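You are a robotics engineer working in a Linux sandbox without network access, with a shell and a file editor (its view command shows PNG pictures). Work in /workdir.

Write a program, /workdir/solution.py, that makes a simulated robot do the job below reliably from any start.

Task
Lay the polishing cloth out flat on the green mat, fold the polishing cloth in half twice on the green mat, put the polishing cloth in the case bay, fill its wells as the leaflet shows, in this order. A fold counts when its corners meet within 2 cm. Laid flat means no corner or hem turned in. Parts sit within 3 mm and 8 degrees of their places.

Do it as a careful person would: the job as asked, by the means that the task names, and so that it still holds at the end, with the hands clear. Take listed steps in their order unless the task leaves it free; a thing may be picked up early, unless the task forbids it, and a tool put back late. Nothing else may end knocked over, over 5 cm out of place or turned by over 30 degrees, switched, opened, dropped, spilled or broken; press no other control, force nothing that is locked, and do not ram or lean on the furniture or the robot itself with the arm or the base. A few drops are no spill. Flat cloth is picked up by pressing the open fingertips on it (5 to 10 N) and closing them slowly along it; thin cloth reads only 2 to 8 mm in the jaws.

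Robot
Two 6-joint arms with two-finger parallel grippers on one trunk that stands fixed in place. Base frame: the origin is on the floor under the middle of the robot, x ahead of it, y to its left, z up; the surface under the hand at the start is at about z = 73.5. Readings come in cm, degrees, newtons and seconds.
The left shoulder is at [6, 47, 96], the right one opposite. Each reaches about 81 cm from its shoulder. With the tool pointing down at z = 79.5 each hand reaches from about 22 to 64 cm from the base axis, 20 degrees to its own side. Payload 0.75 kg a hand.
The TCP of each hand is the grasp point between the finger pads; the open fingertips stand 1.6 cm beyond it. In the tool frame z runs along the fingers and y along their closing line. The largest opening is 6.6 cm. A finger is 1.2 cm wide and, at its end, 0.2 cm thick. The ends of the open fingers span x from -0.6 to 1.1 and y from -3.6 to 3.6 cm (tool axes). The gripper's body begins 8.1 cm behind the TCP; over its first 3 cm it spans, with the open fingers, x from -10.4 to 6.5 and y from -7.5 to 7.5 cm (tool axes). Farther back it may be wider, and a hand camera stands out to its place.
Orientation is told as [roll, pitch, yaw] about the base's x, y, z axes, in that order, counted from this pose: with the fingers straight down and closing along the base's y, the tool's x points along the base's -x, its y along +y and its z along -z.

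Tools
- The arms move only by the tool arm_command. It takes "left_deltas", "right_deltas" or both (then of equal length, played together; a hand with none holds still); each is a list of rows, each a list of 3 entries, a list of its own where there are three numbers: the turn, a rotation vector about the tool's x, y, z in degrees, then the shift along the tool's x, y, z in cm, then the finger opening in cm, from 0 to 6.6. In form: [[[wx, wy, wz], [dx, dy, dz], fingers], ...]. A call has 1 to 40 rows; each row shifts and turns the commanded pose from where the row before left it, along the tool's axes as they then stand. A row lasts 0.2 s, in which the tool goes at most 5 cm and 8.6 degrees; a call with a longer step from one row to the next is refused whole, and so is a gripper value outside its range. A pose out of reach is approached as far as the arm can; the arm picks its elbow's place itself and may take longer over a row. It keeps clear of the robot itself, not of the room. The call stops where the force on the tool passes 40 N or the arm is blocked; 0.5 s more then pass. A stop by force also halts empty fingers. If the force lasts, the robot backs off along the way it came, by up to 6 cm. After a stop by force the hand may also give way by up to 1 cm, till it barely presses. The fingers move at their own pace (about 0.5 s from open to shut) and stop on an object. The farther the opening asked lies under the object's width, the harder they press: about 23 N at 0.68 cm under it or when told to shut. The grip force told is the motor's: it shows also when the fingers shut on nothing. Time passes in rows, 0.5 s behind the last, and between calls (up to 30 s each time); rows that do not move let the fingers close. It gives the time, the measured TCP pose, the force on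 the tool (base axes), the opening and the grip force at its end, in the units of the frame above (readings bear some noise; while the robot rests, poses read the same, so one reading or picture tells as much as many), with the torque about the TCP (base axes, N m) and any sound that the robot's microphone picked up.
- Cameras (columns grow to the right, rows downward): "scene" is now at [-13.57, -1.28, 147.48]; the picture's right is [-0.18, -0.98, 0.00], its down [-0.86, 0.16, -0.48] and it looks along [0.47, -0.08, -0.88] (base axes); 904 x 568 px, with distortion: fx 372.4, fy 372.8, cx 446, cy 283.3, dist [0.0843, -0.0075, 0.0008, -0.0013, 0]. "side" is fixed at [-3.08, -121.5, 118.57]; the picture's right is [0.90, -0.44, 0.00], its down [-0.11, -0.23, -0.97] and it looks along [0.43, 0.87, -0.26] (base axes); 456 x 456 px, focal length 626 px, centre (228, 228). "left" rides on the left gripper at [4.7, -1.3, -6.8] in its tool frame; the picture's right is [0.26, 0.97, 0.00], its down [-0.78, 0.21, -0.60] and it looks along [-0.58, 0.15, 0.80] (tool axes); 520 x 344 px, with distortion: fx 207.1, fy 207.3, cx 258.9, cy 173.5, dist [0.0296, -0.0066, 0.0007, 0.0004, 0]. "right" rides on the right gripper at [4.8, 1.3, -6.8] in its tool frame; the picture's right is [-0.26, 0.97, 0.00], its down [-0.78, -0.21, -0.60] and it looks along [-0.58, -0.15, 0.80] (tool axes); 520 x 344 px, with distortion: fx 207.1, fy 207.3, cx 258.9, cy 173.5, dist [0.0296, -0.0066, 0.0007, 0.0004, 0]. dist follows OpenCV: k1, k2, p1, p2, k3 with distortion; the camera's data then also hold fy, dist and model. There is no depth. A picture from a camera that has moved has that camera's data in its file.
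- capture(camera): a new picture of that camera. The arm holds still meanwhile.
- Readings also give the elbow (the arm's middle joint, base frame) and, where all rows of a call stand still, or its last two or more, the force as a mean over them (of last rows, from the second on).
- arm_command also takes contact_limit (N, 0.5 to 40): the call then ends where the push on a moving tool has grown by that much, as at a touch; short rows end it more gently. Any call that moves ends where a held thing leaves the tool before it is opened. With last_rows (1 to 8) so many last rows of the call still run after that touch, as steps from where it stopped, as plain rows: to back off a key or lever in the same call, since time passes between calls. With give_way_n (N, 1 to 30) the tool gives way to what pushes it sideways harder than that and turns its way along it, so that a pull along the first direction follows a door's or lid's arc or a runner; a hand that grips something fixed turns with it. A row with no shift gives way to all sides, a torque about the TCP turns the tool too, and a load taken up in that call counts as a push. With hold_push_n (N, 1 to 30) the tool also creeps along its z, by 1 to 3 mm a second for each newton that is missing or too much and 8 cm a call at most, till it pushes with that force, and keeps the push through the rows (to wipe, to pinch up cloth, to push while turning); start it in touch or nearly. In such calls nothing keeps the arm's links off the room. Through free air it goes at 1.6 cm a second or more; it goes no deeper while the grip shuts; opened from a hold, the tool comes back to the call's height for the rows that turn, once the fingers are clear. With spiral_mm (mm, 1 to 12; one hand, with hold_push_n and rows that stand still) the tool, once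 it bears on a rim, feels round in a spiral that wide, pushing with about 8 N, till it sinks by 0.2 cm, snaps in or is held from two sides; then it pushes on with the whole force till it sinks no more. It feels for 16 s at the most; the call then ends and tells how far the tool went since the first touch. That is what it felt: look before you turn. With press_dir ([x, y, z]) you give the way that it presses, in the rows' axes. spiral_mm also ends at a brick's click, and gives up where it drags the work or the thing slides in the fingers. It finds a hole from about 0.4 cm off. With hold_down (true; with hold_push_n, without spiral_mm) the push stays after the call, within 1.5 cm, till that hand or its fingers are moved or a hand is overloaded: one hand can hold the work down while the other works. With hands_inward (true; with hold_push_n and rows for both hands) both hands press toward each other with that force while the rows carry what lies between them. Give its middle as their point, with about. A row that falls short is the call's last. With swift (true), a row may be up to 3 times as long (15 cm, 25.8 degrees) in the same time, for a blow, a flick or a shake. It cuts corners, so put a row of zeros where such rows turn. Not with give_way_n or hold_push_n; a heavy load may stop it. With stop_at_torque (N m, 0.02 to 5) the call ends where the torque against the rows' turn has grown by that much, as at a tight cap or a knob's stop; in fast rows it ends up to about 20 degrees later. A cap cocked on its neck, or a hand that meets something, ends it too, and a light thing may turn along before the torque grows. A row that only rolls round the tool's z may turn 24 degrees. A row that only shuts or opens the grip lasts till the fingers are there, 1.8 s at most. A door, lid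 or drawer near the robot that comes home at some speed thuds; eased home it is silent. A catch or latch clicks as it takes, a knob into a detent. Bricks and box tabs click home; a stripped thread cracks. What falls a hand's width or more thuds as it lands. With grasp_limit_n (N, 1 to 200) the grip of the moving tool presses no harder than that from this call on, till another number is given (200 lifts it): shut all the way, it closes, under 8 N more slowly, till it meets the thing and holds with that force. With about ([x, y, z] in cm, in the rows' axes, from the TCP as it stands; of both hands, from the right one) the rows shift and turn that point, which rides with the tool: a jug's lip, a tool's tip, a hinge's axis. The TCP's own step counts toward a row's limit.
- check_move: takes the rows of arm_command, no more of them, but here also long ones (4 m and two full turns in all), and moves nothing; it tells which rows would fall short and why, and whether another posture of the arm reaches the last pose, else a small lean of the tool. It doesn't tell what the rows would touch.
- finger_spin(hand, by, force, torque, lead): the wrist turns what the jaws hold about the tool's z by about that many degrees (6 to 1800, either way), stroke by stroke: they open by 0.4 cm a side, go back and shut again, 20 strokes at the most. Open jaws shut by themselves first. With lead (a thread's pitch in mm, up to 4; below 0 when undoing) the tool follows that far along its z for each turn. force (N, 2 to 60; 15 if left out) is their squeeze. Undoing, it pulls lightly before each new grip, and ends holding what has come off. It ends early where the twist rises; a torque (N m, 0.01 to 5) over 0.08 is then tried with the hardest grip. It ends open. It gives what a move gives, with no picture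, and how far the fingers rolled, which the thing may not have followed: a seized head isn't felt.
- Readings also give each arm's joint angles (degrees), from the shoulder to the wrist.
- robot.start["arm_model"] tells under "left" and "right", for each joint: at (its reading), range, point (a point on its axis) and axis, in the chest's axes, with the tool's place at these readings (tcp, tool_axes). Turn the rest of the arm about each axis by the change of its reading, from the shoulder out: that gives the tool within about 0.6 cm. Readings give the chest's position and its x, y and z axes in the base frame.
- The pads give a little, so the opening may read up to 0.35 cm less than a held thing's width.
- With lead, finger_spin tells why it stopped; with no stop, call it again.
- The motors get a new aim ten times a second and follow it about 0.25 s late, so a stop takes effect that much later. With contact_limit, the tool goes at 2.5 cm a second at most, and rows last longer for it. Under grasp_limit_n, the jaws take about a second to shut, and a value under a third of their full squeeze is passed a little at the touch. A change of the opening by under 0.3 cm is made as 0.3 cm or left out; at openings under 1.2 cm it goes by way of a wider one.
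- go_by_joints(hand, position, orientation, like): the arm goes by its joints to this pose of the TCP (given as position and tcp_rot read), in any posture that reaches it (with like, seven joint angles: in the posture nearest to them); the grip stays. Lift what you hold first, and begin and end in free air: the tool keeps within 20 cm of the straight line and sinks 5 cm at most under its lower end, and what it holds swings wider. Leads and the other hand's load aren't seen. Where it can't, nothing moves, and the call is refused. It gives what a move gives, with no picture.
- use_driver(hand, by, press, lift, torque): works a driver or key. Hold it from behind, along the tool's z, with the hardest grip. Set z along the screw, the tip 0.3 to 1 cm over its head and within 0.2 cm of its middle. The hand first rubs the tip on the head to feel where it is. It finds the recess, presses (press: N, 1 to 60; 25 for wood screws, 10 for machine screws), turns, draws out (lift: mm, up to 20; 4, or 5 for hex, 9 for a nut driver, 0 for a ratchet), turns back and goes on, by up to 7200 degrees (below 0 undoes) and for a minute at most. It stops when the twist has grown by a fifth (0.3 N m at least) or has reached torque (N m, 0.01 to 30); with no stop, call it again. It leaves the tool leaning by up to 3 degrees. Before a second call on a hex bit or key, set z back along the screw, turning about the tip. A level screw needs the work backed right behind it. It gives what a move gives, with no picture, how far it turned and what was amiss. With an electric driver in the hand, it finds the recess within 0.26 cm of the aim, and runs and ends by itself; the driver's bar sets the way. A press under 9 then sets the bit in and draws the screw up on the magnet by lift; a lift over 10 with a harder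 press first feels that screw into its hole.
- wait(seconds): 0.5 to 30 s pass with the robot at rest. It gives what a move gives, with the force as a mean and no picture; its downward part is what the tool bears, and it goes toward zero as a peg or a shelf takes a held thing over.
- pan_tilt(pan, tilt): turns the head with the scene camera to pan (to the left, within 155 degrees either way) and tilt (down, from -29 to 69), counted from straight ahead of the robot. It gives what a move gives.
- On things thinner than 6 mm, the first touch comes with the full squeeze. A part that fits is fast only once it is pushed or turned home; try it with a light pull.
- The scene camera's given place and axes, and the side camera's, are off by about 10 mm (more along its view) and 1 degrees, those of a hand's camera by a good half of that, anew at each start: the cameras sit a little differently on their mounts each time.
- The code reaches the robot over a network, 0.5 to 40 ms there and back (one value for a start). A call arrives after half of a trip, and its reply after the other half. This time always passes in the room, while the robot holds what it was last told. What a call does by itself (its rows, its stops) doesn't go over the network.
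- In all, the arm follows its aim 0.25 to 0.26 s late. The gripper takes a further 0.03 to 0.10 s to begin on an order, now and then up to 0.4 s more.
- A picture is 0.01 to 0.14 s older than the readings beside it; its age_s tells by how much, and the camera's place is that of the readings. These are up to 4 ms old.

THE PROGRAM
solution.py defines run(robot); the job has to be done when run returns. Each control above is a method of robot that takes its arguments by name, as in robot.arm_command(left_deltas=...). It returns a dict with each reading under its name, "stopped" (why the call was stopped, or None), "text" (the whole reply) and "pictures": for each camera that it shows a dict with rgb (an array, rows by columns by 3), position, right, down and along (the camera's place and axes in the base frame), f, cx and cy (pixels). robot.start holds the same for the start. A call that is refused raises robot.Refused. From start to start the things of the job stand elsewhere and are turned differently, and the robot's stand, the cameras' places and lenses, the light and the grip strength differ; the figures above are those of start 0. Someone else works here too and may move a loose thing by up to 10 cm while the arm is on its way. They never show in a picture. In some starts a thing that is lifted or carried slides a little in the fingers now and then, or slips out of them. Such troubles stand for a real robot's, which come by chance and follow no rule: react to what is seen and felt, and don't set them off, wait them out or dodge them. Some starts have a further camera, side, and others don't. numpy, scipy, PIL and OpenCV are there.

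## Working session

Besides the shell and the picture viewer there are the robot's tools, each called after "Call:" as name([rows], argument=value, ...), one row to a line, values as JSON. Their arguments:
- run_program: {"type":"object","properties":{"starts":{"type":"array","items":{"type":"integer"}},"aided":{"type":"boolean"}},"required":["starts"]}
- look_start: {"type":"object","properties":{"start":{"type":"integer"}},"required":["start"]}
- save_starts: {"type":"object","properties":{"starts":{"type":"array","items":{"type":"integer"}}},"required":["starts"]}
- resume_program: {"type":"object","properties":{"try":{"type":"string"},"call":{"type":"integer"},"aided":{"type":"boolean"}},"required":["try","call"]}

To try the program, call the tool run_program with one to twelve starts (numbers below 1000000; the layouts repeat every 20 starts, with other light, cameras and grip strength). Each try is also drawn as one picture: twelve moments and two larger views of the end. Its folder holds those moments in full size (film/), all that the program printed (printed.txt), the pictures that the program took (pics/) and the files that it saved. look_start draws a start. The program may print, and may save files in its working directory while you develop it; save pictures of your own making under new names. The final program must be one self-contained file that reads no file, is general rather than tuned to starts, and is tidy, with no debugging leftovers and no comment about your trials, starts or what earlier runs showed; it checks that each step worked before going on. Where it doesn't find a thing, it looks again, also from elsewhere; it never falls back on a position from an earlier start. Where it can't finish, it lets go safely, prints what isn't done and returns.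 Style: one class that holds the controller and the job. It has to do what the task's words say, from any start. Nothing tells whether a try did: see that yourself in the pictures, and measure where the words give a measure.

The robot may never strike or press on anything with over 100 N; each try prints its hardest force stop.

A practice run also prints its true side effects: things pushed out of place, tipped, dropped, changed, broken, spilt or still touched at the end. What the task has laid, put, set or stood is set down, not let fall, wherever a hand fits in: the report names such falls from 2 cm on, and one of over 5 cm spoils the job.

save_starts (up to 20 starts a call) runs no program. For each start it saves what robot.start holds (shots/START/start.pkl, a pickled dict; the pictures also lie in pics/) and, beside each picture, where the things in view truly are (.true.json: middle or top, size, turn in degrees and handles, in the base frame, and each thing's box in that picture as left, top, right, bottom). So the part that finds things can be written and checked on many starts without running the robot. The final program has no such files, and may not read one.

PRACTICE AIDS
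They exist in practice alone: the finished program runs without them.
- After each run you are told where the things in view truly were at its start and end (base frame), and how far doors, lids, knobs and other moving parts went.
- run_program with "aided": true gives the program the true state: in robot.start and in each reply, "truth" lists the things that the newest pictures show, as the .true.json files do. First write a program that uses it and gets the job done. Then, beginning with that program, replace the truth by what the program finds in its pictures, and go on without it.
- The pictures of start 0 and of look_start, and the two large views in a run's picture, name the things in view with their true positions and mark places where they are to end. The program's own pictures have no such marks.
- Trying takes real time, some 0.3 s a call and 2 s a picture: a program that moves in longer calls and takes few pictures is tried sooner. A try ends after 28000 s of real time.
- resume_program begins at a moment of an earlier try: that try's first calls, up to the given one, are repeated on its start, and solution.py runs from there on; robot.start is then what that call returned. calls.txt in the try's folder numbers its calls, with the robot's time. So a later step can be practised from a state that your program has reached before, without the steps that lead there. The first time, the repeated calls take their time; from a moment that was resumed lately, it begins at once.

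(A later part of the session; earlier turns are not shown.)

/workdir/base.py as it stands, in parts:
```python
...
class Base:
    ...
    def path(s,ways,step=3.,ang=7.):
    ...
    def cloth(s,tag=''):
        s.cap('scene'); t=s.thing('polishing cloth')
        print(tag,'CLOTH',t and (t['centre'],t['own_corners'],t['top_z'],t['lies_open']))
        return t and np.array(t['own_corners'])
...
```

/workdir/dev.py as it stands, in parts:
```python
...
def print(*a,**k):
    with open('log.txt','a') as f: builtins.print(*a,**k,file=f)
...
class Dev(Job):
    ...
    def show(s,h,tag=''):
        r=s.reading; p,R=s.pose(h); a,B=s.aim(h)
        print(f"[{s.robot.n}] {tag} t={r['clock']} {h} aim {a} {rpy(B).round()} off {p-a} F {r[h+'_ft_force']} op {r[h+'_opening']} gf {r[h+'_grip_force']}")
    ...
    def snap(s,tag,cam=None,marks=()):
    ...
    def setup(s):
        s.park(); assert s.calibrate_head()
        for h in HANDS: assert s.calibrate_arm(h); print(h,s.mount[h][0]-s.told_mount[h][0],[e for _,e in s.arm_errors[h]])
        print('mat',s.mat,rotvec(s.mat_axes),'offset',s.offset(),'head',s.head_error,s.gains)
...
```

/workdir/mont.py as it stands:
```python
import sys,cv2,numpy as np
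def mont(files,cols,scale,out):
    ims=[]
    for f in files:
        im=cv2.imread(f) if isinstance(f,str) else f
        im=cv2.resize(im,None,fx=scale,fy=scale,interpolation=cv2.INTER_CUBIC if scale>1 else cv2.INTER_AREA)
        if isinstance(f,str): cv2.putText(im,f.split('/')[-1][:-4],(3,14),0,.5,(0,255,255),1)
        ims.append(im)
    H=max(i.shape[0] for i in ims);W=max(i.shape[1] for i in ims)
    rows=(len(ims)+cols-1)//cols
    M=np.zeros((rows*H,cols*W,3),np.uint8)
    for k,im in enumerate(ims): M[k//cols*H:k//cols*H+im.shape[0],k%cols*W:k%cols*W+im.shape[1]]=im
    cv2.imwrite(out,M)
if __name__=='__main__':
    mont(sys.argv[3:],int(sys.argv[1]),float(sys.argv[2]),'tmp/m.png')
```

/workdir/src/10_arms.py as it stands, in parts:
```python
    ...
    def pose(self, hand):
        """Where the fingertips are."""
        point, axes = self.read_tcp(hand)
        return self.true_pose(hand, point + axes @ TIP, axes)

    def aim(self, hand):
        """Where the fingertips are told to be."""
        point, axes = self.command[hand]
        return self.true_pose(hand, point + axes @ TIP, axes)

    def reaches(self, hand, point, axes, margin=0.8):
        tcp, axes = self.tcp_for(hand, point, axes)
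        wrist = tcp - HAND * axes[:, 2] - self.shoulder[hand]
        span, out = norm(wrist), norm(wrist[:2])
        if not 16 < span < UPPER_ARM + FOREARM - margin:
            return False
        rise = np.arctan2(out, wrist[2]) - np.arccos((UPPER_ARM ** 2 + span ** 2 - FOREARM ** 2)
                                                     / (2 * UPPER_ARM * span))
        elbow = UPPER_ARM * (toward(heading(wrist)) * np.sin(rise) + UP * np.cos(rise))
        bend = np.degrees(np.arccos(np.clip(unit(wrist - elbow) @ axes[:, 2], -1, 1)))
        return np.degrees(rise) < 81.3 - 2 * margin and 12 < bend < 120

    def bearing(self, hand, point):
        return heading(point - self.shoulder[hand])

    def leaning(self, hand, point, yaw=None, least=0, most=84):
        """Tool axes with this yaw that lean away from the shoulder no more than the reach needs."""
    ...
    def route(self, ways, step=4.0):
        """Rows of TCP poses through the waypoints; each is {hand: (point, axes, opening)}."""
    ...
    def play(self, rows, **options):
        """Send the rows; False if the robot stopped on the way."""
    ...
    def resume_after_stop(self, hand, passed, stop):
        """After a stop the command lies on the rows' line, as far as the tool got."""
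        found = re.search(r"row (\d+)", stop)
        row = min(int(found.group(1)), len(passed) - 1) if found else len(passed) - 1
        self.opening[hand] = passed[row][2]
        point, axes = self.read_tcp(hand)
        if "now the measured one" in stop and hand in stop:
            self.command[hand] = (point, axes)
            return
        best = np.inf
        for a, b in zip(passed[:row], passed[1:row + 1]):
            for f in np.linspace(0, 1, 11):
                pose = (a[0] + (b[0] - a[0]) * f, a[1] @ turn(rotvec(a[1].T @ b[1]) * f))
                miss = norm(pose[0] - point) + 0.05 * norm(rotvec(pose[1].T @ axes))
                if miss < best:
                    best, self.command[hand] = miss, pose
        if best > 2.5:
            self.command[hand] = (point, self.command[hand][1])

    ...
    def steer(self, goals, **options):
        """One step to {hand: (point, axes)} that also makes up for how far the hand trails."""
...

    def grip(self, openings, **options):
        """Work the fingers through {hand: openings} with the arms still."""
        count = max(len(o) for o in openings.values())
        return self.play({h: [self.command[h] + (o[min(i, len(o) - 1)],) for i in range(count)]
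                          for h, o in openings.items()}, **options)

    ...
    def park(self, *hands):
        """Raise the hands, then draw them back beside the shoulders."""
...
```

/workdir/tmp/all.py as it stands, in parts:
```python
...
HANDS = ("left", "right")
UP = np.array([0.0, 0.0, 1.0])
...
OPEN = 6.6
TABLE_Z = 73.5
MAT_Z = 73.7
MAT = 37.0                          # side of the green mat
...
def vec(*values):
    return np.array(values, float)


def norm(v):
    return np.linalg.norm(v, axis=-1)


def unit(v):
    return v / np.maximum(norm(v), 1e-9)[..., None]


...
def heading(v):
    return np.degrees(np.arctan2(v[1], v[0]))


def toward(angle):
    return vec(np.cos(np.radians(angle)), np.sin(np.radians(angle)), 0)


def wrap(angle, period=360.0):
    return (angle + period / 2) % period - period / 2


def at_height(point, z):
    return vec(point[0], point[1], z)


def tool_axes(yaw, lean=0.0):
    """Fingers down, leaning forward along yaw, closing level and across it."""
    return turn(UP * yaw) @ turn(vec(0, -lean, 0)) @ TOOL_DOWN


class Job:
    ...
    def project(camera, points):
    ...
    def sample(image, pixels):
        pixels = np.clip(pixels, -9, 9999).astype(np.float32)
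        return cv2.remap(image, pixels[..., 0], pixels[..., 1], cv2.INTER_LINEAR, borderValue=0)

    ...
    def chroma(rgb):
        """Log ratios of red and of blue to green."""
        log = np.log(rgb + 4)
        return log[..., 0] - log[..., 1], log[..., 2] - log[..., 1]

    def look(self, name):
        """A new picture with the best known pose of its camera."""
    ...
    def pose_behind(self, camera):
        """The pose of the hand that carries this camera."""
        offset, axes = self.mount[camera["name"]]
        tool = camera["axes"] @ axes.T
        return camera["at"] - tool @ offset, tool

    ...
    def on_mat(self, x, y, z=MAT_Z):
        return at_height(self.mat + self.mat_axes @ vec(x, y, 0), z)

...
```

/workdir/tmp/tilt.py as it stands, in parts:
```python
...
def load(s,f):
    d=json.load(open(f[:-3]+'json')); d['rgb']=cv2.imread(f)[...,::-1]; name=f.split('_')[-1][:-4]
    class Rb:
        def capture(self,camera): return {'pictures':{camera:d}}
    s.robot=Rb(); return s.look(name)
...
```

```bash
cd /workdir && cat runs/010_start0/log.txt | cut -c1-170
```

```text
[66] w3 d0.7 one tilt 0/0.1: e0 [-0.01  0.02 -0.01] off [ 0.13 -0.13  0.44] F 14.5 tq -0.18 closed (0.0, 2.3) t 5.8 lifted (0.0, 0.2)
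[77] w3 d0.7 one tilt 2/-2.0: e0 [ 0.01 -0.03  0.17] off [ 0.13 -0.15  0.5 ] F 13.2 tq -0.30 closed (0.03, 2.6) t 5.7 lifted (0.0, 0.3)
  [79] STOP stopped in row 2 (left hand): the force on the tool passed its limit at 40 N (the readings are from after the stop); the commanded pose is now the measured on
  [80] STOP stopped in row 2 (left hand): the force on the tool passed its limit at 40 N (the readings are from after the stop); the commanded pose is now the measured on
  [81] STOP stopped in row 4 (left hand): the force on the tool passed its limit at 40 N (the readings are from after the stop); the commanded pose is now the measured on
  [82] STOP stopped in row 4 (left hand): the force on the tool passed its limit at 40 N (the readings are from after the stop); the commanded pose is now the measured on
  [83] STOP stopped in row 5 (left hand): the force on the tool passed its limit at 40 N (the readings are from after the stop); the commanded pose is now the measured on
  [84] STOP stopped in row 5 (left hand): the force on the tool passed its limit at 40 N (the readings are from after the stop); the commanded pose is now the measured on
  [85] STOP stopped in row 5 (left hand): the force on the tool passed its limit at 40 N (the readings are from after the stop); the commanded pose is now the measured on
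  [86] STOP stopped in row 10 (left hand): the force on the tool passed its limit at 40 N (the readings are from after the stop); the commanded pose is now the measured o
  [88] STOP stopped in row 3 (left hand): the force on the tool passed its limit at 40 N (the readings are from after the stop); the commanded pose is now the measured on
[88] w3 d0.7 one tilt -2/1.8: e0 [ 1.09 -0.9   5.81] off [ 1.62 -1.29  4.28] F -1.0 tq 0.08 closed (0.0, 18.2) t 1.2 lifted (0.0, 0.1)
  [89] STOP stopped in row 1 (left hand): the force on the tool passed its limit at 40 N (the readings are from after the stop); the commanded pose is now the measured on
[99] w3 d0.7 one tilt 4/-4.0: e0 [ 0.23 -0.15  0.23] off [ 0.3  -0.13  0.66] F 15.9 tq -0.33 closed (0.0, 3.0) t 5.7 lifted (0.0, 0.1)
[110] w3 d0.7 one tilt -4/4.0: e0 [ 0.29 -0.01  0.25] off [ 0.34 -0.12  0.47] F 12.6 tq 0.07 closed (0.0, 18.0) t 1.2 lifted (0.0, 18.5)
  [121] STOP stopped in row 3 (left hand): the held thing left the tool; the commanded pose is now the measured one
[121] w3 d0.7 limit tilt 0/0.0: e0 [0.04 0.04 0.05] off [ 0.09 -0.    0.51] F 15.3 tq -0.13 closed (0.43, 3.6) t 5.9 lifted (0.0, 18.5)
[132] w3 d0.7 limit tilt 2/-1.9: e0 [ 0.18 -0.07  0.12] off [ 0.27 -0.08  0.55] F 18.3 tq -0.51 closed (0.0, 18.2) t 1.3 lifted (0.0, 17.7)
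[143] w3 d0.7 limit tilt -2/2.1: e0 [-0.04  0.06  0.04] off [ 0.02 -0.01  0.42] F 13.8 tq 0.21 closed (0.0, 1.1) t 6.0 lifted (0.0, 0.0)
  [145] STOP stopped in row 2 (left hand): the force on the tool passed its limit at 40 N (the readings are from after the stop); the commanded pose is now the measured o
  [146] STOP stopped in row 3 (left hand): the force on the tool passed its limit at 40 N (the readings are from after the stop); the commanded pose is now the measured o
  [147] STOP stopped in row 3 (left hand): the force on the tool passed its limit at 40 N (the readings are from after the stop); the commanded pose is now the measured o
  [148] STOP stopped in row 4 (left hand): the force on the tool passed its limit at 40 N (the readings are from after the stop); the commanded pose is now the measured o
  [149] STOP stopped in row 5 (left hand): the force on the tool passed its limit at 40 N (the readings are from after the stop); the commanded pose is now the measured o
  [150] STOP stopped in row 4 (left hand): the force on the tool passed its limit at 40 N (the readings are from after the stop); the commanded pose is now the measured o
  [152] STOP stopped in row 2 (left hand): the force on the tool passed its limit at 40 N (the readings are from after the stop); the commanded pose is now the measured o
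  [154] STOP stopped in row 4 (left hand): the force on the tool passed its limit at 40 N (the readings are from after the stop); the commanded pose is now the measured o
[154] w3 d0.7 limit tilt 4/-3.7: e0 [ 1.18 -0.61  5.1 ] off [ 1.12 -0.53  5.88] F -11.7 tq 0.08 closed (0.0, 17.6) t 1.4 lifted (0.0, 0.0)
  [155] STOP stopped in row 1 (left hand): the force on the tool passed its limit at 40 N (the readings are from after the stop); the commanded pose is now the measured o
[165] w3 d0.7 limit tilt -4/3.8: e0 [ 0.02 -0.12  0.07] off [ 0.1  -0.23  0.49] F 13.1 tq 0.19 closed (0.0, 18.0) t 1.6 lifted (0.0, 17.7)
[176] w3 d1.6 one tilt 0/0.1: e0 [0.05 0.04 0.03] off [ 0.38 -0.32  0.46] F 17.2 tq 0.19 closed (0.0, 18.4) t 1.1 lifted (0.0, 18.0)
[187] w3 d1.6 one tilt 2/-2.0: e0 [ 0.05 -0.13  0.16] off [ 0.44 -0.55  0.61] F 19.6 tq -0.39 closed (0.0, 3.7) t 5.8 lifted (0.0, 0.1)
  [198] STOP stopped in row 4 (left hand): the held thing left the tool; the commanded pose is now the measured one
[198] w3 d1.6 one tilt -2/2.1: e0 [-0.02  0.07  0.  ] off [ 0.15 -0.14  0.4 ] F 23.2 tq 0.45 closed (0.03, 3.5) t 5.7 lifted (0.0, 0.0)
[209] w3 d1.6 one tilt 4/-3.9: e0 [-0.07  0.09  0.16] off [ 0.36 -0.24  0.56] F 21.9 tq -0.46 closed (0.0, 17.4) t 1.3 lifted (0.0, 17.1)
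  [213] STOP stopped in row 1 (left hand): the force on the tool passed its limit at 40 N (the readings are from after the stop); the commanded pose is now the measured o
  [214] STOP stopped in row 4 (left hand): the force on the tool passed its limit at 40 N (the readings are from after the stop); the commanded pose is now the measured o
  [215] STOP stopped in row 4 (left hand): the force on the tool passed its limit at 40 N (the readings are from after the stop); the commanded pose is now the measured o
  [216] STOP stopped in row 5 (left hand): the force on the tool passed its limit at 40 N (the readings are from after the stop); the commanded pose is now the measured o
  [217] STOP stopped in row 5 (left hand): the force on the tool passed its limit at 40 N (the readings are from after the stop); the commanded pose is now the measured o
  [218] STOP stopped in row 11 (left hand): the force on the tool passed its limit at 40 N (the readings are from after the stop); the commanded pose is now the measured 
  [220] STOP stopped in row 4 (left hand): the force on the tool passed its limit at 40 N (the readings are from after the stop); the commanded pose is now the measured o
[220] w3 d1.6 one tilt -4/3.7: e0 [ 1.04 -0.88  5.95] off [ 2.1  -1.64  5.5 ] F 0.1 tq -0.03 closed (0.0, 18.4) t 1.1 lifted (0.0, 0.1)
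  [221] STOP stopped in row 1 (left hand): the force on the tool passed its limit at 40 N (the readings are from after the stop); the commanded pose is now the measured o
[231] w4.5 d0.7 one tilt 0/-0.2: e0 [ 0.12 -0.15  0.13] off [ 0.23 -0.28  0.48] F 13.8 tq -0.33 closed (0.82, 3.2) t 5.8 lifted (0.19, 16.4)
[244] w4.5 d0.7 one tilt 2/-1.9: e0 [ 0.08 -0.05  0.12] off [ 0.21 -0.16  0.58] F 11.9 tq -0.35 closed (0.62, 18.5) t 2.0 lifted (0.21, 9.0)
[257] w4.5 d0.7 one tilt -2/1.8: e0 [-0.03 -0.12  0.1 ] off [ 0.1  -0.34  0.54] F 12.5 tq 0.34 closed (0.66, 8.5) t 5.7 lifted (0.19, 22.9)
[270] w4.5 d0.7 one tilt 4/-4.0: e0 [ 0.08 -0.13  0.25] off [ 0.19 -0.17  0.67] F 18.6 tq -0.52 closed (0.0, 17.5) t 1.2 lifted (0.0, 17.5)
[281] w4.5 d0.7 one tilt -4/4.0: e0 [0.11 0.05 0.03] off [ 0.28 -0.1   0.47] F 11.2 tq 0.25 closed (0.0, 16.5) t 1.5 lifted (0.0, 16.3)
  [284] STOP stopped in row 1 (left hand): the force on the tool passed its limit at 40 N (the readings are from after the stop); the commanded pose is now the measured o
  [285] STOP stopped in row 3 (left hand): the force on the tool passed its limit at 40 N (the readings are from after the stop); the commanded pose is now the measured o
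  [286] STOP stopped in row 5 (left hand): the force on the tool passed its limit at 40 N (the readings are from after the stop); the commanded pose is now the measured o
  [287] STOP stopped in row 4 (left hand): the force on the tool passed its limit at 40 N (the readings are from after the stop); the commanded pose is now the measured o
  [288] STOP stopped in row 5 (left hand): the force on the tool passed its limit at 40 N (the readings are from after the stop); the commanded pose is now the measured o
  [289] STOP stopped in row 4 (left hand): the force on the tool passed its limit at 40 N (the readings are from after the stop); the commanded pose is now the measured o
  [290] STOP stopped in row 11 (left hand): the force on the tool passed its limit at 40 N (the readings are from after the stop); the commanded pose is now the measured 
  [292] STOP stopped in row 3 (left hand): the force on the tool passed its limit at 40 N (the readings are from after the stop); the commanded pose is now the measured o
[292] w2 d0.7 one tilt 0/0.2: e0 [ 1.43 -0.78  6.65] off [ 1.95 -1.14  4.6 ] F -0.5 tq -0.04 closed (0.0, 18.1) t 1.1 lifted (0.0, 0.0)
  [293] STOP stopped in row 2 (left hand): the force on the tool passed its limit at 40 N (the readings are from after the stop); the commanded pose is now the measured o
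[303] w2 d0.7 one tilt 2/-2.1: e0 [ 0.04 -0.13  0.12] off [ 0.06 -0.13  0.54] F 16.1 tq -0.23 closed (0.0, 1.7) t 5.8 lifted (0.0, 0.0)
[314] w2 d0.7 one tilt -2/2.0: e0 [-0.01  0.12 -0.01] off [ 0.23 -0.11  0.46] F 7.7 tq 0.06 closed (0.0, 1.1) t 5.7 lifted (0.0, 0.1)
[325] w2 d0.7 one tilt 4/-4.0: e0 [-0.07 -0.05  0.23] off [ 0.14 -0.2   0.66] F 13.3 tq -0.31 closed (0.22, 9.6) t 5.7 lifted (0.22, 8.8)
[338] w2 d0.7 one tilt -4/4.2: e0 [0.1 0.1 0. ] off [0.22 0.   0.4 ] F 13.5 tq 0.04 closed (0.0, 17.8) t 1.1 lifted (0.0, 18.2)
[341] SNAP 4 end t=423.7 [[10.0, 9.1, 0.2], [6.3, -15.1, 0.1], [-14.0, -14.0, 1.1], [-7.5, 6.8, 0.2]] top 76.4 open 0.66
```

```bash
cd /workdir && python3 - <<'E'
import pickle,json,numpy as np
d=pickle.load(open('shots/0/start.pkl','rb'))
for h in ('left','right'): print(h,d['arm_model'][h]['range'], d['arm_model'][h]['at'])
import glob
for s in range(20):
    T={}
    for f in glob.glob(f'shots/{s}/**/*.true.json',recursive=True):
        j=json.load(open(f)); j=j if isinstance(j,list) else j.get('things',j)
        for t in j: T[t['name']]=t
    m=np.array(T['green mat']['top']); c=T.get('polishing cloth')
    print(s,m[:2],(np.array(c['own_corners'])-m).round().astype(int).tolist() if c else None)
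E
```

```text
left [[-175.0, 175.0], [-104.0, 70.0], [0.0, 0.0], [2.0, 178.0], [-175.0, 175.0], [-105.0, 126.0], [-175.0, 175.0]] [54.19, 27.61, 0.01, 60.19, 0.02, 93.52, 53.98]
right [[-175.0, 175.0], [-104.0, 70.0], [0.0, 0.0], [2.0, 178.0], [-175.0, 175.0], [-105.0, 126.0], [-175.0, 175.0]] [30.65, 5.4, 0.0, 88.65, -0.04, 87.15, 30.44]
0 [51.  6.] [[5, 39, -2], [-2, 34, 0], [-8, 24, 0], [12, 30, 0]]
1 [51. 16.] [[11, 32, 0], [3, 29, 0], [-5, 17, 0], [18, 25, 0]]
2 [46. 11.] [[-6, 41, -9], [-4, 34, 0], [-4, 21, 0], [7, 35, 0]]
3 [46.  6.] [[5, 28, 1], [-1, 22, 0], [-4, 8, 1], [10, 22, 0]]
4 [51.  1.] [[0, 33, 0], [-5, 26, 0], [-2, 13, 0], [8, 31, 0]]
5 [56. 16.] [[0, 41, -2], [-4, 33, 0], [-5, 21, 0], [7, 32, 0]]
6 [46.  6.] [[8, 33, 0], [0, 30, 0], [-8, 18, 0], [14, 28, 0]]
7 [51. -4.] [[-2, 32, 1], [-9, 29, 0], [-15, 19, 0], [5, 26, 0]]
8 [46.  1.] [[2, 34, 0], [-6, 30, 0], [-14, 20, 0], [10, 27, 0]]
9 [46.  6.] [[-2, 41, -9], [-2, 35, 0], [-9, 22, 0], [12, 31, 0]]
10 [46. 11.] [[10, 30, 0], [4, 23, 0], [3, 12, 0], [16, 25, 0]]
11 [51. 11.] [[5, 31, 1], [-4, 28, 0], [-10, 17, 0], [11, 22, 0]]
12 [51. 11.] [[2, 34, 0], [-4, 29, 0], [-2, 15, 0], [10, 31, 0]]
13 [51. 11.] [[3, 29, 1], [-4, 27, 0], [-9, 17, 0], [11, 24, 0]]
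14 [46. 16.] [[9, 31, 1], [2, 28, 0], [-4, 16, 0], [14, 24, 0]]
15 [51. 11.] [[7, 35, 1], [0, 30, 0], [-3, 18, 0], [14, 30, 0]]
16 [51.  6.] [[7, 31, 1], [0, 28, 0], [-6, 16, 0], [14, 26, 0]]
17 [46.  6.] [[-6, 40, -10], [-5, 34, 0], [-7, 21, 0], [6, 34, 0]]
18 [51.  1.] [[7, 34, 1], [0, 30, 0], [-4, 16, 0], [14, 31, 0]]
19 [51.  1.] [[-1, 41, -9], [0, 35, 0], [1, 21, 0], [15, 39, -4]]
```

```bash
cd /workdir && python3 - <<'E'
p='src/10_arms.py'; s=open(p).read()
s=s.replace("def reaches(self, hand, point, axes, margin=0.8):","def reaches(self, hand, point, axes, margin=2.4):")
s=s.replace("return np.degrees(rise) < 81.3 - 2 * margin and 12 < bend < 120","return np.degrees(rise) < 81.3 - margin and 12 < bend < 120")
s=s.replace('''        if "now the measured one" in stop and hand in stop:''','''        if "now the measured one" in stop and (hand in stop or "hand)" not in stop):''')
s=s.replace('''    def grip(self''','''    def carry(self, paths, step=2.5, **options):
        """Take the hands together along {hand: [(point, yaw, least lean), ...]}, leaning as the reach needs."""
        ways = []
        legs = {h: list(zip(path, path[1:])) for h, path in paths.items()}
        for leg in zip(*legs.values()):
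            count = int(max(max(norm(b[0] - a[0]) / 6, abs(b[1] - a[1]) / 30) for a, b in leg)) + 1
            for f in np.arange(1, count + 1) / count:
                way = {}
                for h, (a, b) in zip(legs, leg):
                    point, yaw, least = (u + (v - u) * f for u, v in zip(a, b))
                    way[h] = (point, self.leaning(h, point, yaw, int(least)), None)
                    if way[h][1] is None:
                        return False
                ways.append(way)
        return self.play(self.route(ways, step), **options)

    def grip(self''')
open(p,'w').write(s)
E
cat > src/30_cloth_sight.py <<'E'

    # ------------------------------------------------------ seeing the cloth

    def behind_fingers(self, camera):
        """The pixels of a hand's picture that its fingers cover."""
        point, axes = self.pose_behind(camera)
        gap = self.reading[camera["name"] + "_opening"] / 2
        shape = np.array([[x, gap + y, z] for xs, ys, z in (((-0.6, 0.6), (-0.1, 0.3), 0.1), ((-2.4, 1.7), (0, 2.4), -5))
                          for x in xs for y in ys])
        covered = np.zeros(camera["rgb"].shape[:2], np.uint8)
        for side in (1, -1):
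            pixels = self.project(camera, point + (shape * vec(1, side, 1)) @ axes.T)
            cv2.fillConvexPoly(covered, cv2.convexHull(np.clip(pixels, -999, 1999).astype(np.int32)), 1)
        return covered

    def cloth_outline(self, camera, centre=None, z=MAT_Z + 0.1):
        """The cloth's outline from above, anticlockwise in steps of 0.2, and which of it is in plain view.

        With a centre, only the part near it. None if no cloth shows.
        """
        if centre is None:
            cell, (x, y) = 0.125, np.meshgrid(np.arange(-30, 32, 0.125), np.arange(-24, 52, 0.125))
        else:
            middle = (centre - self.mat) @ self.mat_axes
            cell, (x, y) = 0.06, np.meshgrid(*(middle[i] + np.arange(-11, 11, 0.06) for i in (0, 1)))
        ground = np.stack([x, y, np.full_like(x, z - MAT_Z)], -1) @ self.mat_axes.T + self.mat
        pixels = self.project(camera, ground)
        rgb = cv2.GaussianBlur(self.sample(camera["rgb"], pixels), (0, 0), 1)
        plain = 1 - (self.behind_fingers(camera) if camera["name"] in HANDS else 0 * camera["rgb"][..., 0])
        plain = (self.sample(plain.astype(np.float32), pixels) > 0.99).astype(np.uint8)
        red, blue = self.chroma(rgb)
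        over_mat = np.maximum(abs(x), abs(y)) < MAT / 2 - 0.6
        mask = np.where(over_mat, (red > 0.06) & (rgb[..., 0] > 35), (red > 0.29) & (red - blue > 0.62)) & plain
        mask = cv2.morphologyEx(mask, cv2.MORPH_CLOSE, np.ones((5, 5), np.uint8))
        outlines = cv2.findContours(mask, cv2.RETR_EXTERNAL, cv2.CHAIN_APPROX_NONE)[0]
        outline = max(outlines, key=cv2.contourArea, default=None)
        if outline is None or cv2.contourArea(outline) * cell ** 2 < (60 if centre is None else 6):
            return None
        if cv2.contourArea(outline, oriented=True) < 0:
            outline = outline[::-1]
        cells = outline[:, 0, 1], outline[:, 0, 0]
        plain = cv2.erode(plain, np.ones((7, 7), np.uint8), borderValue=0)[cells]
        points = sum(np.roll(ground[cells], shift, 0) for shift in (-2, -1, 0, 1, 2)) / 5
        length = np.r_[0, np.cumsum(norm(np.roll(points, -1, 0) - points))]
        stations = np.arange(0, length[-1], 0.2)
        points = np.stack([np.interp(stations, length[:-1], points[:, i]) for i in range(3)], -1)
        return points, np.interp(stations, length[:-1], plain) > 0.9

    @staticmethod
    def corners_of(outline):
        """The outline's corners: tip, inward heading, angle, blunt (tip to outline) and both straight runs."""
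        points, plain = outline
        ahead, behind = (unit(np.roll(points, shift, 0) - points) for shift in (-12, 12))
        sharp = np.where(np.cross(ahead, behind)[:, 2] > 0, (ahead * behind).sum(1), -1)
        peaks = sharp >= np.max([np.roll(sharp, shift) for shift in range(-10, 11)], 0)
        corners = []
        for i in np.flatnonzero(peaks & (sharp > -0.75) & plain):
            lines = []
            for way in (1, -1):
                run = (i + way * np.arange(4, 160)) % len(points)
                near = points[run[:15]][plain[run[:15]]]
                if len(near) < 7:
                    break
                along = np.linalg.svd(near - near.mean(0))[2][0]
                along = along * np.sign(along @ (near[-1] - near[0]))
                off = np.abs(np.cross(along, points[run] - near.mean(0))[:, 2])
                bent = np.flatnonzero(off > 0.25 + 0.016 * np.arange(len(run)))
                lines.append((near.mean(0), along, 0.2 * (4 + (bent[0] if len(bent) else len(run)))))
            if len(lines) < 2 or abs(np.cross(lines[0][1], lines[1][1])[2]) < 0.3:
                continue
            (a, u, run_ahead), (b, v, run_behind) = lines
            tip = a + u * np.cross(b - a, v)[2] / np.cross(u, v)[2]
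            blunt = norm(points - tip).min()
            corners.append({"tip": tip if blunt < 0.8 else points[i], "yaw": heading(u + v), "blunt": blunt,
                            "angle": np.degrees(np.arccos(u @ v)), "runs": (run_ahead, run_behind)})
        return corners
E
cat > src/40_cloth_hand.py <<'E'

    # ----------------------------------------------------- handling the cloth

    def pinch_axes(self, hand, point, yaw, play=0):
        """Axes to pinch at a point with level fingertips and this yaw, give or take play; or None."""
        out = self.bearing(hand, point)
        options = []
        for change in range(-play, play + 1, 5):
            if abs(wrap(yaw + change - out)) > 160:
                continue
            way = np.sign(np.cos(np.radians(yaw + change - out)))
            for lean in range(0, 41 if way > 0 else 33, 2):
                if self.reaches(hand, point - UP * 1.2, tool_axes(yaw + change, lean * way)):
                    options.append((lean + abs(change), yaw + change, lean * way))
                    break
        return tool_axes(*min(options)[1:]) if options else None

    def surface(self, point):
        return MAT_Z if np.abs((point - self.mat) @ self.mat_axes)[:2].max() < MAT / 2 else TABLE_Z

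    def touch_down(self, spots, depth=0.4):
        """Bring the fingertips down on {hand: (point, axes)} and press them on."""
        for height in (3.2, 2.4, 1.8, 1.3, 0.9, 0.6):
            self.steer({h: (point + UP * height, axes) for h, (point, axes) in spots.items()})
        free = {h: self.reading[h + "_ft_force"][2] for h in spots}
        sink = {h: self.pose(h)[0][2] - point[2] + depth for h, (point, _) in spots.items()}
        for _ in range(4):
            self.play(self.route([{h: (self.aim(h)[0] - UP * sink[h], self.aim(h)[1], None) for h in spots}], 0.6))
            push = {h: self.reading[h + "_ft_force"][2] - free[h] for h in spots}
            sink = {h: 0.3 * (push[h] < 6) for h in spots}
            if not any(sink.values()):
                break
        return push

    def holds_cloth(self, hand):
        return self.opening[hand] == 0 and self.reading[hand + "_opening"] > 0.06

    def let_go(self, hands, width=2.5):
        """Open the fingers and lift them off the cloth."""
        self.grip({h: [width, width] for h in hands})
        poses = {h: self.aim(h) for h in hands}
        self.play(self.route([{h: (p + UP * 5, axes, None) for h, (p, axes) in poses.items()}], 1.7))
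E
cat > exp.py <<'E'
from dev import *
from dev import print
def yaw_of(R): return heading(np.cross(R[:,1],UP))
def corner_near(s,cam,c,centre=None,r=3):
    o=s.cloth_outline(cam,centre)
    cs=[k for k in s.corners_of(o) if norm((k['tip']-c)[:2])<r] if o else []
    return min(cs,key=lambda k:norm((k['tip']-c)[:2])+abs(k['angle']-90)/30,default=None)
def fmt(k): return k and f"tip {k['tip'][:2]} yaw {k['yaw']:.0f} ang {k['angle']:.0f} blunt {k['blunt']:.2f} runs {np.round(k['runs'],1)}"
def pinch_corners(s,cs,width,inset,turnby,play=20):
    """cs {hand: corner}; turnby {hand: tool yaw - inward yaw}"""
    def spot(h):
        k=cs[h]; p=k['tip']+toward(k['yaw'])*inset; p=at_height(p,s.surface(p)+0.1)
        return p,s.pinch_axes(h,p,k['yaw']+turnby[h],play)
    spots={h:spot(h) for h in cs}
    assert all(R is not None for _,R in spots.values()),spots
    ways=[]
    for f in (0.33,0.66,1):
        way={}
        for h,(p,R) in spots.items():
            a,B=s.aim(h); y0=wrap(yaw_of(B)-s.bearing(h,a)); y1=wrap(yaw_of(R)-s.bearing(h,p)); q=a+(p+UP*10-a)*f
            way[h]=(q,R if f==1 else s.leaning(h,q,s.bearing(h,q)+y0+(y1-y0)*f),OPEN)
        ways.append(way)
    s.play(s.route(ways+[{h:(p+UP*4.5,R,OPEN) for h,(p,R) in spots.items()}]+[{h:(None,None,None) for h in cs}],4.5))
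    for h in cs:
        k=corner_near(s,s.look(h),cs[h]['tip'],spots[h][0]); print('   scene',fmt(cs[h]),'\n   hand ',fmt(k))
        if k: cs[h]=k; spots[h]=spot(h)
    s.play(s.route([{h:(p+UP*4,R,width) for h,(p,R) in spots.items()}]))
    push=s.touch_down(spots); off={h:s.pose(h)[0]-spots[h][0] for h in cs}; t0=s.reading['clock']
    for h in cs: s.look(h)
    for _ in range(3):
        if s.grip({h:[0,0] for h in cs}): break
    o={h:(s.reading[h+'_opening'],s.reading[h+'_grip_force']) for h in cs}; t=s.reading['clock']-t0
    s.play(s.route([{h:(p+UP*3,R,0) for h,(p,R) in spots.items()}],1.2))
    for h in cs: s.look(h); print(f"[{s.robot.n}] PINCH {h} w{width} i{inset} by {turnby[h]} lean {np.degrees(np.arccos(-spots[h][1][2,2])):.0f}: F {push[h]:.1f} off {off[h]} closed {o[h]} t {t:.1f} lifted {s.reading[h+'_opening'],s.reading[h+'_grip_force']}")
    return all(s.holds_cloth(h) for h in cs)
def here(s,h):
    a,B=s.aim(h); b=s.bearing(h,a); return (a,b+wrap(yaw_of(B)-b),0)
def lay(s,w,inset,turnby,width,xfar=15.5):
    cy=np.clip(3,s.mat[1]-1.5,s.mat[1]+1.5); d=inset*0.707
    def both(x,z,w=w,least=0): return {h:(vec(s.mat[0]+x,cy+sg*w,z),-45*sg+turnby[h],least) for h,sg in(('left',1),('right',-1))}
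    a={h:here(s,h) for h in HANDS}
    seq=[a,{h:(a[h][0]+UP*8,a[h][1],0) for h in HANDS},both(-5,104,w-2,30),both(-5,105,w,30),both(xfar,104,w,40),both(xfar,101,w,40),both(xfar-29+d+3,77,w),both(xfar-29+d,75,w)]
    assert s.carry({h:[q[h] for q in seq[:6]] for h in HANDS}); s.show('left'); s.show('right'); s.side('hang')
    assert s.carry({h:[q[h] for q in seq[5:]] for h in HANDS})
    s.play(s.route([{h:(at_height(s.aim(h)[0],73.2),s.aim(h)[1],None) for h in HANDS}],0.8)); s.show('left'); s.show('right')
    for h in HANDS: s.look(h)
    s.let_go(HANDS,width); s.park()
E
cat > solution.py <<'E'
import sys; sys.path.insert(0,'/workdir')
from exp import *
from dev import print
def run(robot):
    s=Dev(robot); s.setup()
    cam=s.snap('start'); k=corner_near(s,cam,s.corners()[3])
    by=min((90,-90),key=lambda b:abs(wrap(k['yaw']+b-s.bearing('left',k['tip']))-60))
    p=k['tip']
    if s.pinch_axes('left',p,k['yaw']+by,20) is None: by=180
    if not pinch_corners(s,{'left':k},4.5,1.9 if by!=180 else 2.6,{'left':by}): return
    a=here(s,'left'); q=s.on_mat(-6,0,77); q[1]=np.clip(s.mat[1]-8,-2,4); q[0]=min(q[0],43); mid=(a[0]+q)/2+vec(3,-4,0)
    y=a[1]+wrap(70-k['yaw'])
    assert s.carry({'left':[a,(at_height(mid,80),(a[1]+y)/2,0),(q,y,0),(at_height(q,74),y,0)]})
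    s.let_go(['left'],4.5); s.park('left')
    cam=s.snap('dragged'); c=s.corners()
    cs={'right':corner_near(s,cam,c[3]),'left':corner_near(s,cam,c[2])}
    by={'left':0,'right':0}
    if not pinch_corners(s,cs,4,2.2,by,40): return
    lay(s,13,2.2,by,4)
    s.snap('laid')
E
```

```text
(no output)
```

Call:
run_program(starts=[0,6,8], aided=true)

```text
start 0: the program ran to its end; ended at 67 s after 55 calls; force stops 0; side effects: cc cloth is still touched; picture: runs/011_start0/film.png
truly, at the start (base frame, cm): polishing cloth middle [51.6, 38.3, 74.9], its own corners [[55.9, 45.3, 72.0], [48.5, 39.7, 73.6], [42.5, 30.1, 73.6], [62.6, 35.6, 73.6]], 27% lying open; green mat top [51.0, 6.0, 73.7], turned -90.0 degrees; case bay top [56.5, -25.0, 73.9], turned -90.0 degrees; lens spray middle [32.7, -27.9, 77.9], turned 76.0 degrees; dust blower middle [41.3, -27.2, 77.9], turned -83.0 degrees; swab tube middle [33.1, -17.2, 77.3], turned -169.0 degrees; dusting brush middle [42.0, -33.4, 77.1], turned -109.0 degrees; grease pot middle [41.3, -20.6, 75.3], turned 159.0 degrees; colour filter middle [36.6, -38.0, 75.1], turned -121.0 degrees; colour filter middle [49.2, -49.6, 75.1], turned 172.0 degrees; optics care case middle [56.5, -30.0, 74.7], turned -90.0 degrees; narrow copper plate middle [37.0, -49.5, 74.9], turned -90.0 degrees; wide copper plate middle [37.0, -54.5, 74.9], turned -90.0 degrees; plate rest middle [37.0, -58.5, 74.1], turned 0.0 degrees; wide copper plate middle [37.0, -61.3, 74.9], turned -90.0 degrees; lower cell frame middle [47.0, -60.0, 74.1], turned -90.0 degrees
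truly, at the end (base frame, cm): polishing cloth middle [48.5, 14.0, 74.9], its own corners [[63.5, 13.9, 73.8], [51.4, 28.4, 73.6], [38.1, 24.6, 77.0], [40.9, -2.2, 73.8]], 55% lying open; green mat top [51.0, 6.0, 73.7], turned -90.0 degrees; case bay top [56.5, -25.0, 73.9], turned -90.0 degrees; lens spray middle [32.7, -27.9, 77.9], turned 76.0 degrees; dust blower middle [41.3, -27.2, 77.9], turned -83.0 degrees; swab tube middle [33.1, -17.2, 77.3], turned -169.0 degrees; dusting brush middle [42.0, -33.4, 77.1], turned -109.0 degrees; grease pot middle [41.3, -20.6, 75.3], turned 159.0 degrees; colour filter middle [36.6, -38.0, 75.1], turned -121.0 degrees; colour filter middle [49.2, -49.6, 75.1], turned 172.0 degrees; optics care case middle [56.5, -30.0, 74.7], turned -90.0 degrees

start 6: the program ran to its end; ended at 65 s after 52 calls; force stops 0; side effects: cc cloth is still touched; picture: runs/011_start6/film.png
truly, at the start (base frame, cm): polishing cloth middle [48.8, 33.4, 75.1], its own corners [[54.1, 39.4, 74.1], [46.3, 36.4, 73.6], [38.2, 24.5, 73.8], [60.5, 33.7, 73.6]], 31% lying open; green mat top [46.0, 6.0, 73.7], turned -90.0 degrees; case bay top [51.5, -25.0, 73.9], turned -90.0 degrees; lens spray middle [27.2, -37.0, 77.9], turned 3.0 degrees; dust blower middle [35.7, -38.6, 77.9], turned -172.0 degrees; swab tube middle [27.4, -18.0, 77.3], turned 63.0 degrees; dusting brush middle [33.2, -16.8, 77.1], turned 59.0 degrees; grease pot middle [36.1, -29.6, 75.3], turned 61.0 degrees; colour filter middle [42.9, -48.6, 75.1], turned 167.0 degrees; colour filter middle [29.4, -22.8, 75.1], turned -178.0 degrees; optics care case middle [51.5, -30.0, 74.7], turned -90.0 degrees; narrow copper plate middle [32.0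, -49.5, 74.9], turned -90.0 degrees; wide copper plate middle [32.0, -54.5, 74.9], turned -90.0 degrees; leaflet middle [77.6, -19.6, 86.8], turned -93.0 degrees
truly, at the end (base frame, cm): polishing cloth middle [46.6, 13.7, 75.0], its own corners [[58.5, 17.1, 73.8], [47.1, 27.2, 73.6], [35.3, 23.9, 77.1], [40.0, -3.3, 74.2]], 49% lying open; green mat top [46.0, 6.0, 73.7], turned -90.0 degrees; case bay top [51.5, -25.0, 73.9], turned -90.0 degrees; lens spray middle [27.2, -37.0, 77.9], turned 3.0 degrees; dust blower middle [35.7, -38.6, 77.9], turned -172.0 degrees; swab tube middle [27.4, -18.0, 77.3], turned 63.0 degrees; dusting brush middle [33.2, -16.8, 77.1], turned 59.0 degrees; grease pot middle [36.1, -29.6, 75.3], turned 61.0 degrees; colour filter middle [42.9, -48.6, 75.1], turned 167.0 degrees; colour filter middle [29.4, -22.8, 75.1], turned -178.0 degrees; optics care case middle [51.5, -30.0, 74.7], turned -90.0 degrees; leaflet middle [77.6, -19.6, 86.8], turned -93.0 degrees

start 8: the program ran to its end; ended at 65 s after 50 calls; force stops 0; side effects: none; picture: runs/011_start8/film.png
truly, at the start (base frame, cm): polishing cloth middle [43.5, 29.1, 75.1], its own corners [[48.3, 34.5, 74.0], [40.3, 31.5, 73.6], [32.0, 20.9, 73.6], [55.7, 27.6, 73.6]], 31% lying open; green mat top [46.0, 1.0, 73.7], turned -90.0 degrees; case bay top [51.5, -30.0, 73.9], turned -90.0 degrees; lens spray middle [36.2, -36.2, 77.9], turned -44.0 degrees; dust blower middle [35.5, -45.2, 77.9], turned -137.0 degrees; swab tube middle [37.6, -53.6, 77.3], turned 157.0 degrees; dusting brush middle [30.1, -23.6, 77.1], turned -164.0 degrees; grease pot middle [35.0, -22.9, 75.3], turned 93.0 degrees; colour filter middle [29.3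, -41.5, 75.1], turned 104.0 degrees; colour filter middle [33.7, -29.1, 75.1], turned -3.0 degrees; optics care case middle [51.5, -35.0, 74.7], turned -90.0 degrees; narrow copper plate middle [32.0, -54.5, 74.9], turned -90.0 degrees; wide copper plate middle [32.0, -59.5, 74.9], turned -90.0 degrees; lower cell frame middle [42.0, -65.0, 74.1], turned -90.0 degrees; plate rest middle [32.0, -63.5, 74.1], turned 0.0 degrees; upper cell frame middle [51.0, -65.0, 74.0], turned -90.0 degrees
truly, at the end (base frame, cm): polishing cloth middle [45.8, 12.0, 74.5], its own corners [[52.6, 17.4, 73.8], [44.6, 27.0, 74.2], [31.1, 21.1, 73.8], [40.1, -5.0, 73.8]], 63% lying open; green mat top [46.0, 1.0, 73.7], turned -90.0 degrees; case bay top [51.5, -30.0, 73.9], turned -90.0 degrees; lens spray middle [36.2, -36.2, 77.9], turned -44.0 degrees; dust blower middle [35.5, -45.2, 77.9], turned -137.0 degrees; swab tube middle [37.6, -53.6, 77.3], turned 157.0 degrees; dusting brush middle [30.1, -23.6, 77.1], turned -164.0 degrees; grease pot middle [35.0, -22.9, 75.3], turned 93.0 degrees; colour filter middle [29.3, -41.5, 75.1], turned 104.0 degrees; colour filter middle [33.7, -29.1, 75.1], turned -3.0 degrees; optics care case middle [51.5, -35.0, 74.7], turned -90.0 degrees; leaflet middle [77.5, -18.1, 86.8], turned -89.0 degrees
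```

```bash
cd /workdir && cat > hm.py <<'E'
# python3 hm.py cols run_folder[:first[:last]] ... -> crops of hand pictures (turned upright) and top views
import sys,glob,cv2
from mont import mont
ims=[]
for a in sys.argv[2:]:
    r,*k=a.split(':'); lo=int(k[0]) if k and k[0] else 0; hi=int(k[1]) if len(k)>1 else None
    f=sorted(glob.glob(f'runs/{r}/pics/*_left.png')+glob.glob(f'runs/{r}/pics/*_right.png'))
    for x in f[lo:hi]:
        im=cv2.imread(x)[60:270,125:395][::-1,::-1].copy(); cv2.putText(im,r[-2:]+' '+x.split('/')[-1][:-4],(3,14),0,.45,(0,255,255)); ims.append(im)
mont(ims,int(sys.argv[1]),1,'tmp/h.png')
E
for s in 0 6 8; do echo == $s; tail -n +4 runs/011_start$s/log.txt | grep -v SNAP | cut -c1-150; done; python3 mont.py 3 0.6 runs/011_start{0,6,8}/top_01.png; python3 hm.py 6 011_start0:-9 011_start6:-9 011_start8:-9; python3 -c "
from mont import *
a=cv2.imread('tmp/m.png');b=cv2.imread('tmp/h.png');a=cv2.copyMakeBorder(a,0,0,0,b.shape[1]-a.shape[1],0);cv2.imwrite('tmp/m.png',np.vstack([a,b]))"
```

```text
== 0
   scene tip [64.54 35.98] yaw -171 ang 108 blunt 0.21 runs [4.4 6.8] 
   hand  tip [64.63 36.45] yaw -168 ang 98 blunt 0.19 runs [8.4 6.8]
[32] PINCH left w4.5 i1.9 by -90 lean 0: F 6.8 off [ 0.33 -0.1  -0.02] closed (0.19, 23.1) t 1.4 lifted (0.19, 23.0)
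   scene tip [44.67 -2.68] yaw 78 ang 109 blunt 0.51 runs [7.6 5. ] 
   hand  tip [43.45 -2.47] yaw 68 ang 109 blunt 0.47 runs [7.4 4.8]
   scene tip [40.81 24.79] yaw -46 ang 87 blunt 0.51 runs [26.6 10.2] 
   hand  tip [40.7  24.77] yaw -43 ang 87 blunt 0.09 runs [8.  7.4]
  [53] STOP stopped in row 4 (right hand): the held thing left the tool; the commanded pose is now the measured one
[54] PINCH right w4 i2.2 by 0 lean 4: F 8.5 off [0.02 0.13 0.16] closed (0.0, 17.2) t 5.8 lifted (0.0, 18.2)
[55] PINCH left w4 i2.2 by 0 lean 0: F 11.2 off [-0.   -0.03  0.06] closed (0.48, 4.5) t 5.8 lifted (0.22, 22.2)
== 6
   scene tip [59.41 34.38] yaw -156 ang 94 blunt 0.27 runs [5.6 7.2] 
   hand  tip [59.86 34.06] yaw -154 ang 94 blunt 0.15 runs [8.2 6.6]
[29] PINCH left w4.5 i1.9 by -90 lean 0: F 7.3 off [0.22 0.02 0.1 ] closed (0.24, 33.0) t 1.4 lifted (0.24, 32.9)
   scene tip [40.16 -2.28] yaw 74 ang 119 blunt 0.18 runs [6.8 4.8] 
   hand  tip [41.25 -1.19] yaw 76 ang 126 blunt 0.10 runs [6.8 4.8]
   scene tip [34.66 24.61] yaw -40 ang 90 blunt 0.36 runs [26.4 13. ] 
   hand  tip [34.67 24.61] yaw -39 ang 90 blunt 0.14 runs [ 7.4 10. ]
[51] PINCH right w4 i2.2 by 0 lean 0: F 6.6 off [-0.09  0.13 -0.13] closed (0.05, 2.2) t 5.8 lifted (0.0, 0.1)
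[52] PINCH left w4 i2.2 by 0 lean 0: F 16.0 off [-0.03 -0.08  0.14] closed (0.53, 5.4) t 5.8 lifted (0.2, 33.1)
== 8
   scene tip [56.37 29.05] yaw -164 ang 93 blunt 0.23 runs [5.  7.4] 
   hand  tip [56.16 29.08] yaw -162 ang 96 blunt 0.11 runs [10.   6.4]
[28] PINCH left w4.5 i1.9 by -90 lean 0: F 6.6 off [ 0.19 -0.15  0.17] closed (0.27, 6.6) t 5.7 lifted (0.26, 6.5)
   scene tip [41.38 -2.72] yaw 66 ang 148 blunt 0.34 runs [6.  5.8] 
   hand  tip [40.12 -2.48] yaw 62 ang 139 blunt 0.01 runs [0.8 6.6]
   scene tip [32.67 22.46] yaw -32 ang 92 blunt 0.16 runs [26.   9.8] 
   hand  tip [32.31 22.39] yaw -28 ang 89 blunt 0.06 runs [7.4 8.8]
  [48] STOP stopped in row 4 (left hand): the held thing left the tool; the commanded pose is now the measured one
[49] PINCH right w4 i2.2 by 0 lean 0: F 7.2 off [-0.08 -0.11  0.06] closed (0.2, 1.1) t 5.8 lifted (0.0, 22.0)
[50] PINCH left w4 i2.2 by 0 lean 0: F 19.0 off [ 0.05 -0.11  0.35] closed (0.52, 7.5) t 5.8 lifted (0.0, 21.6)
```

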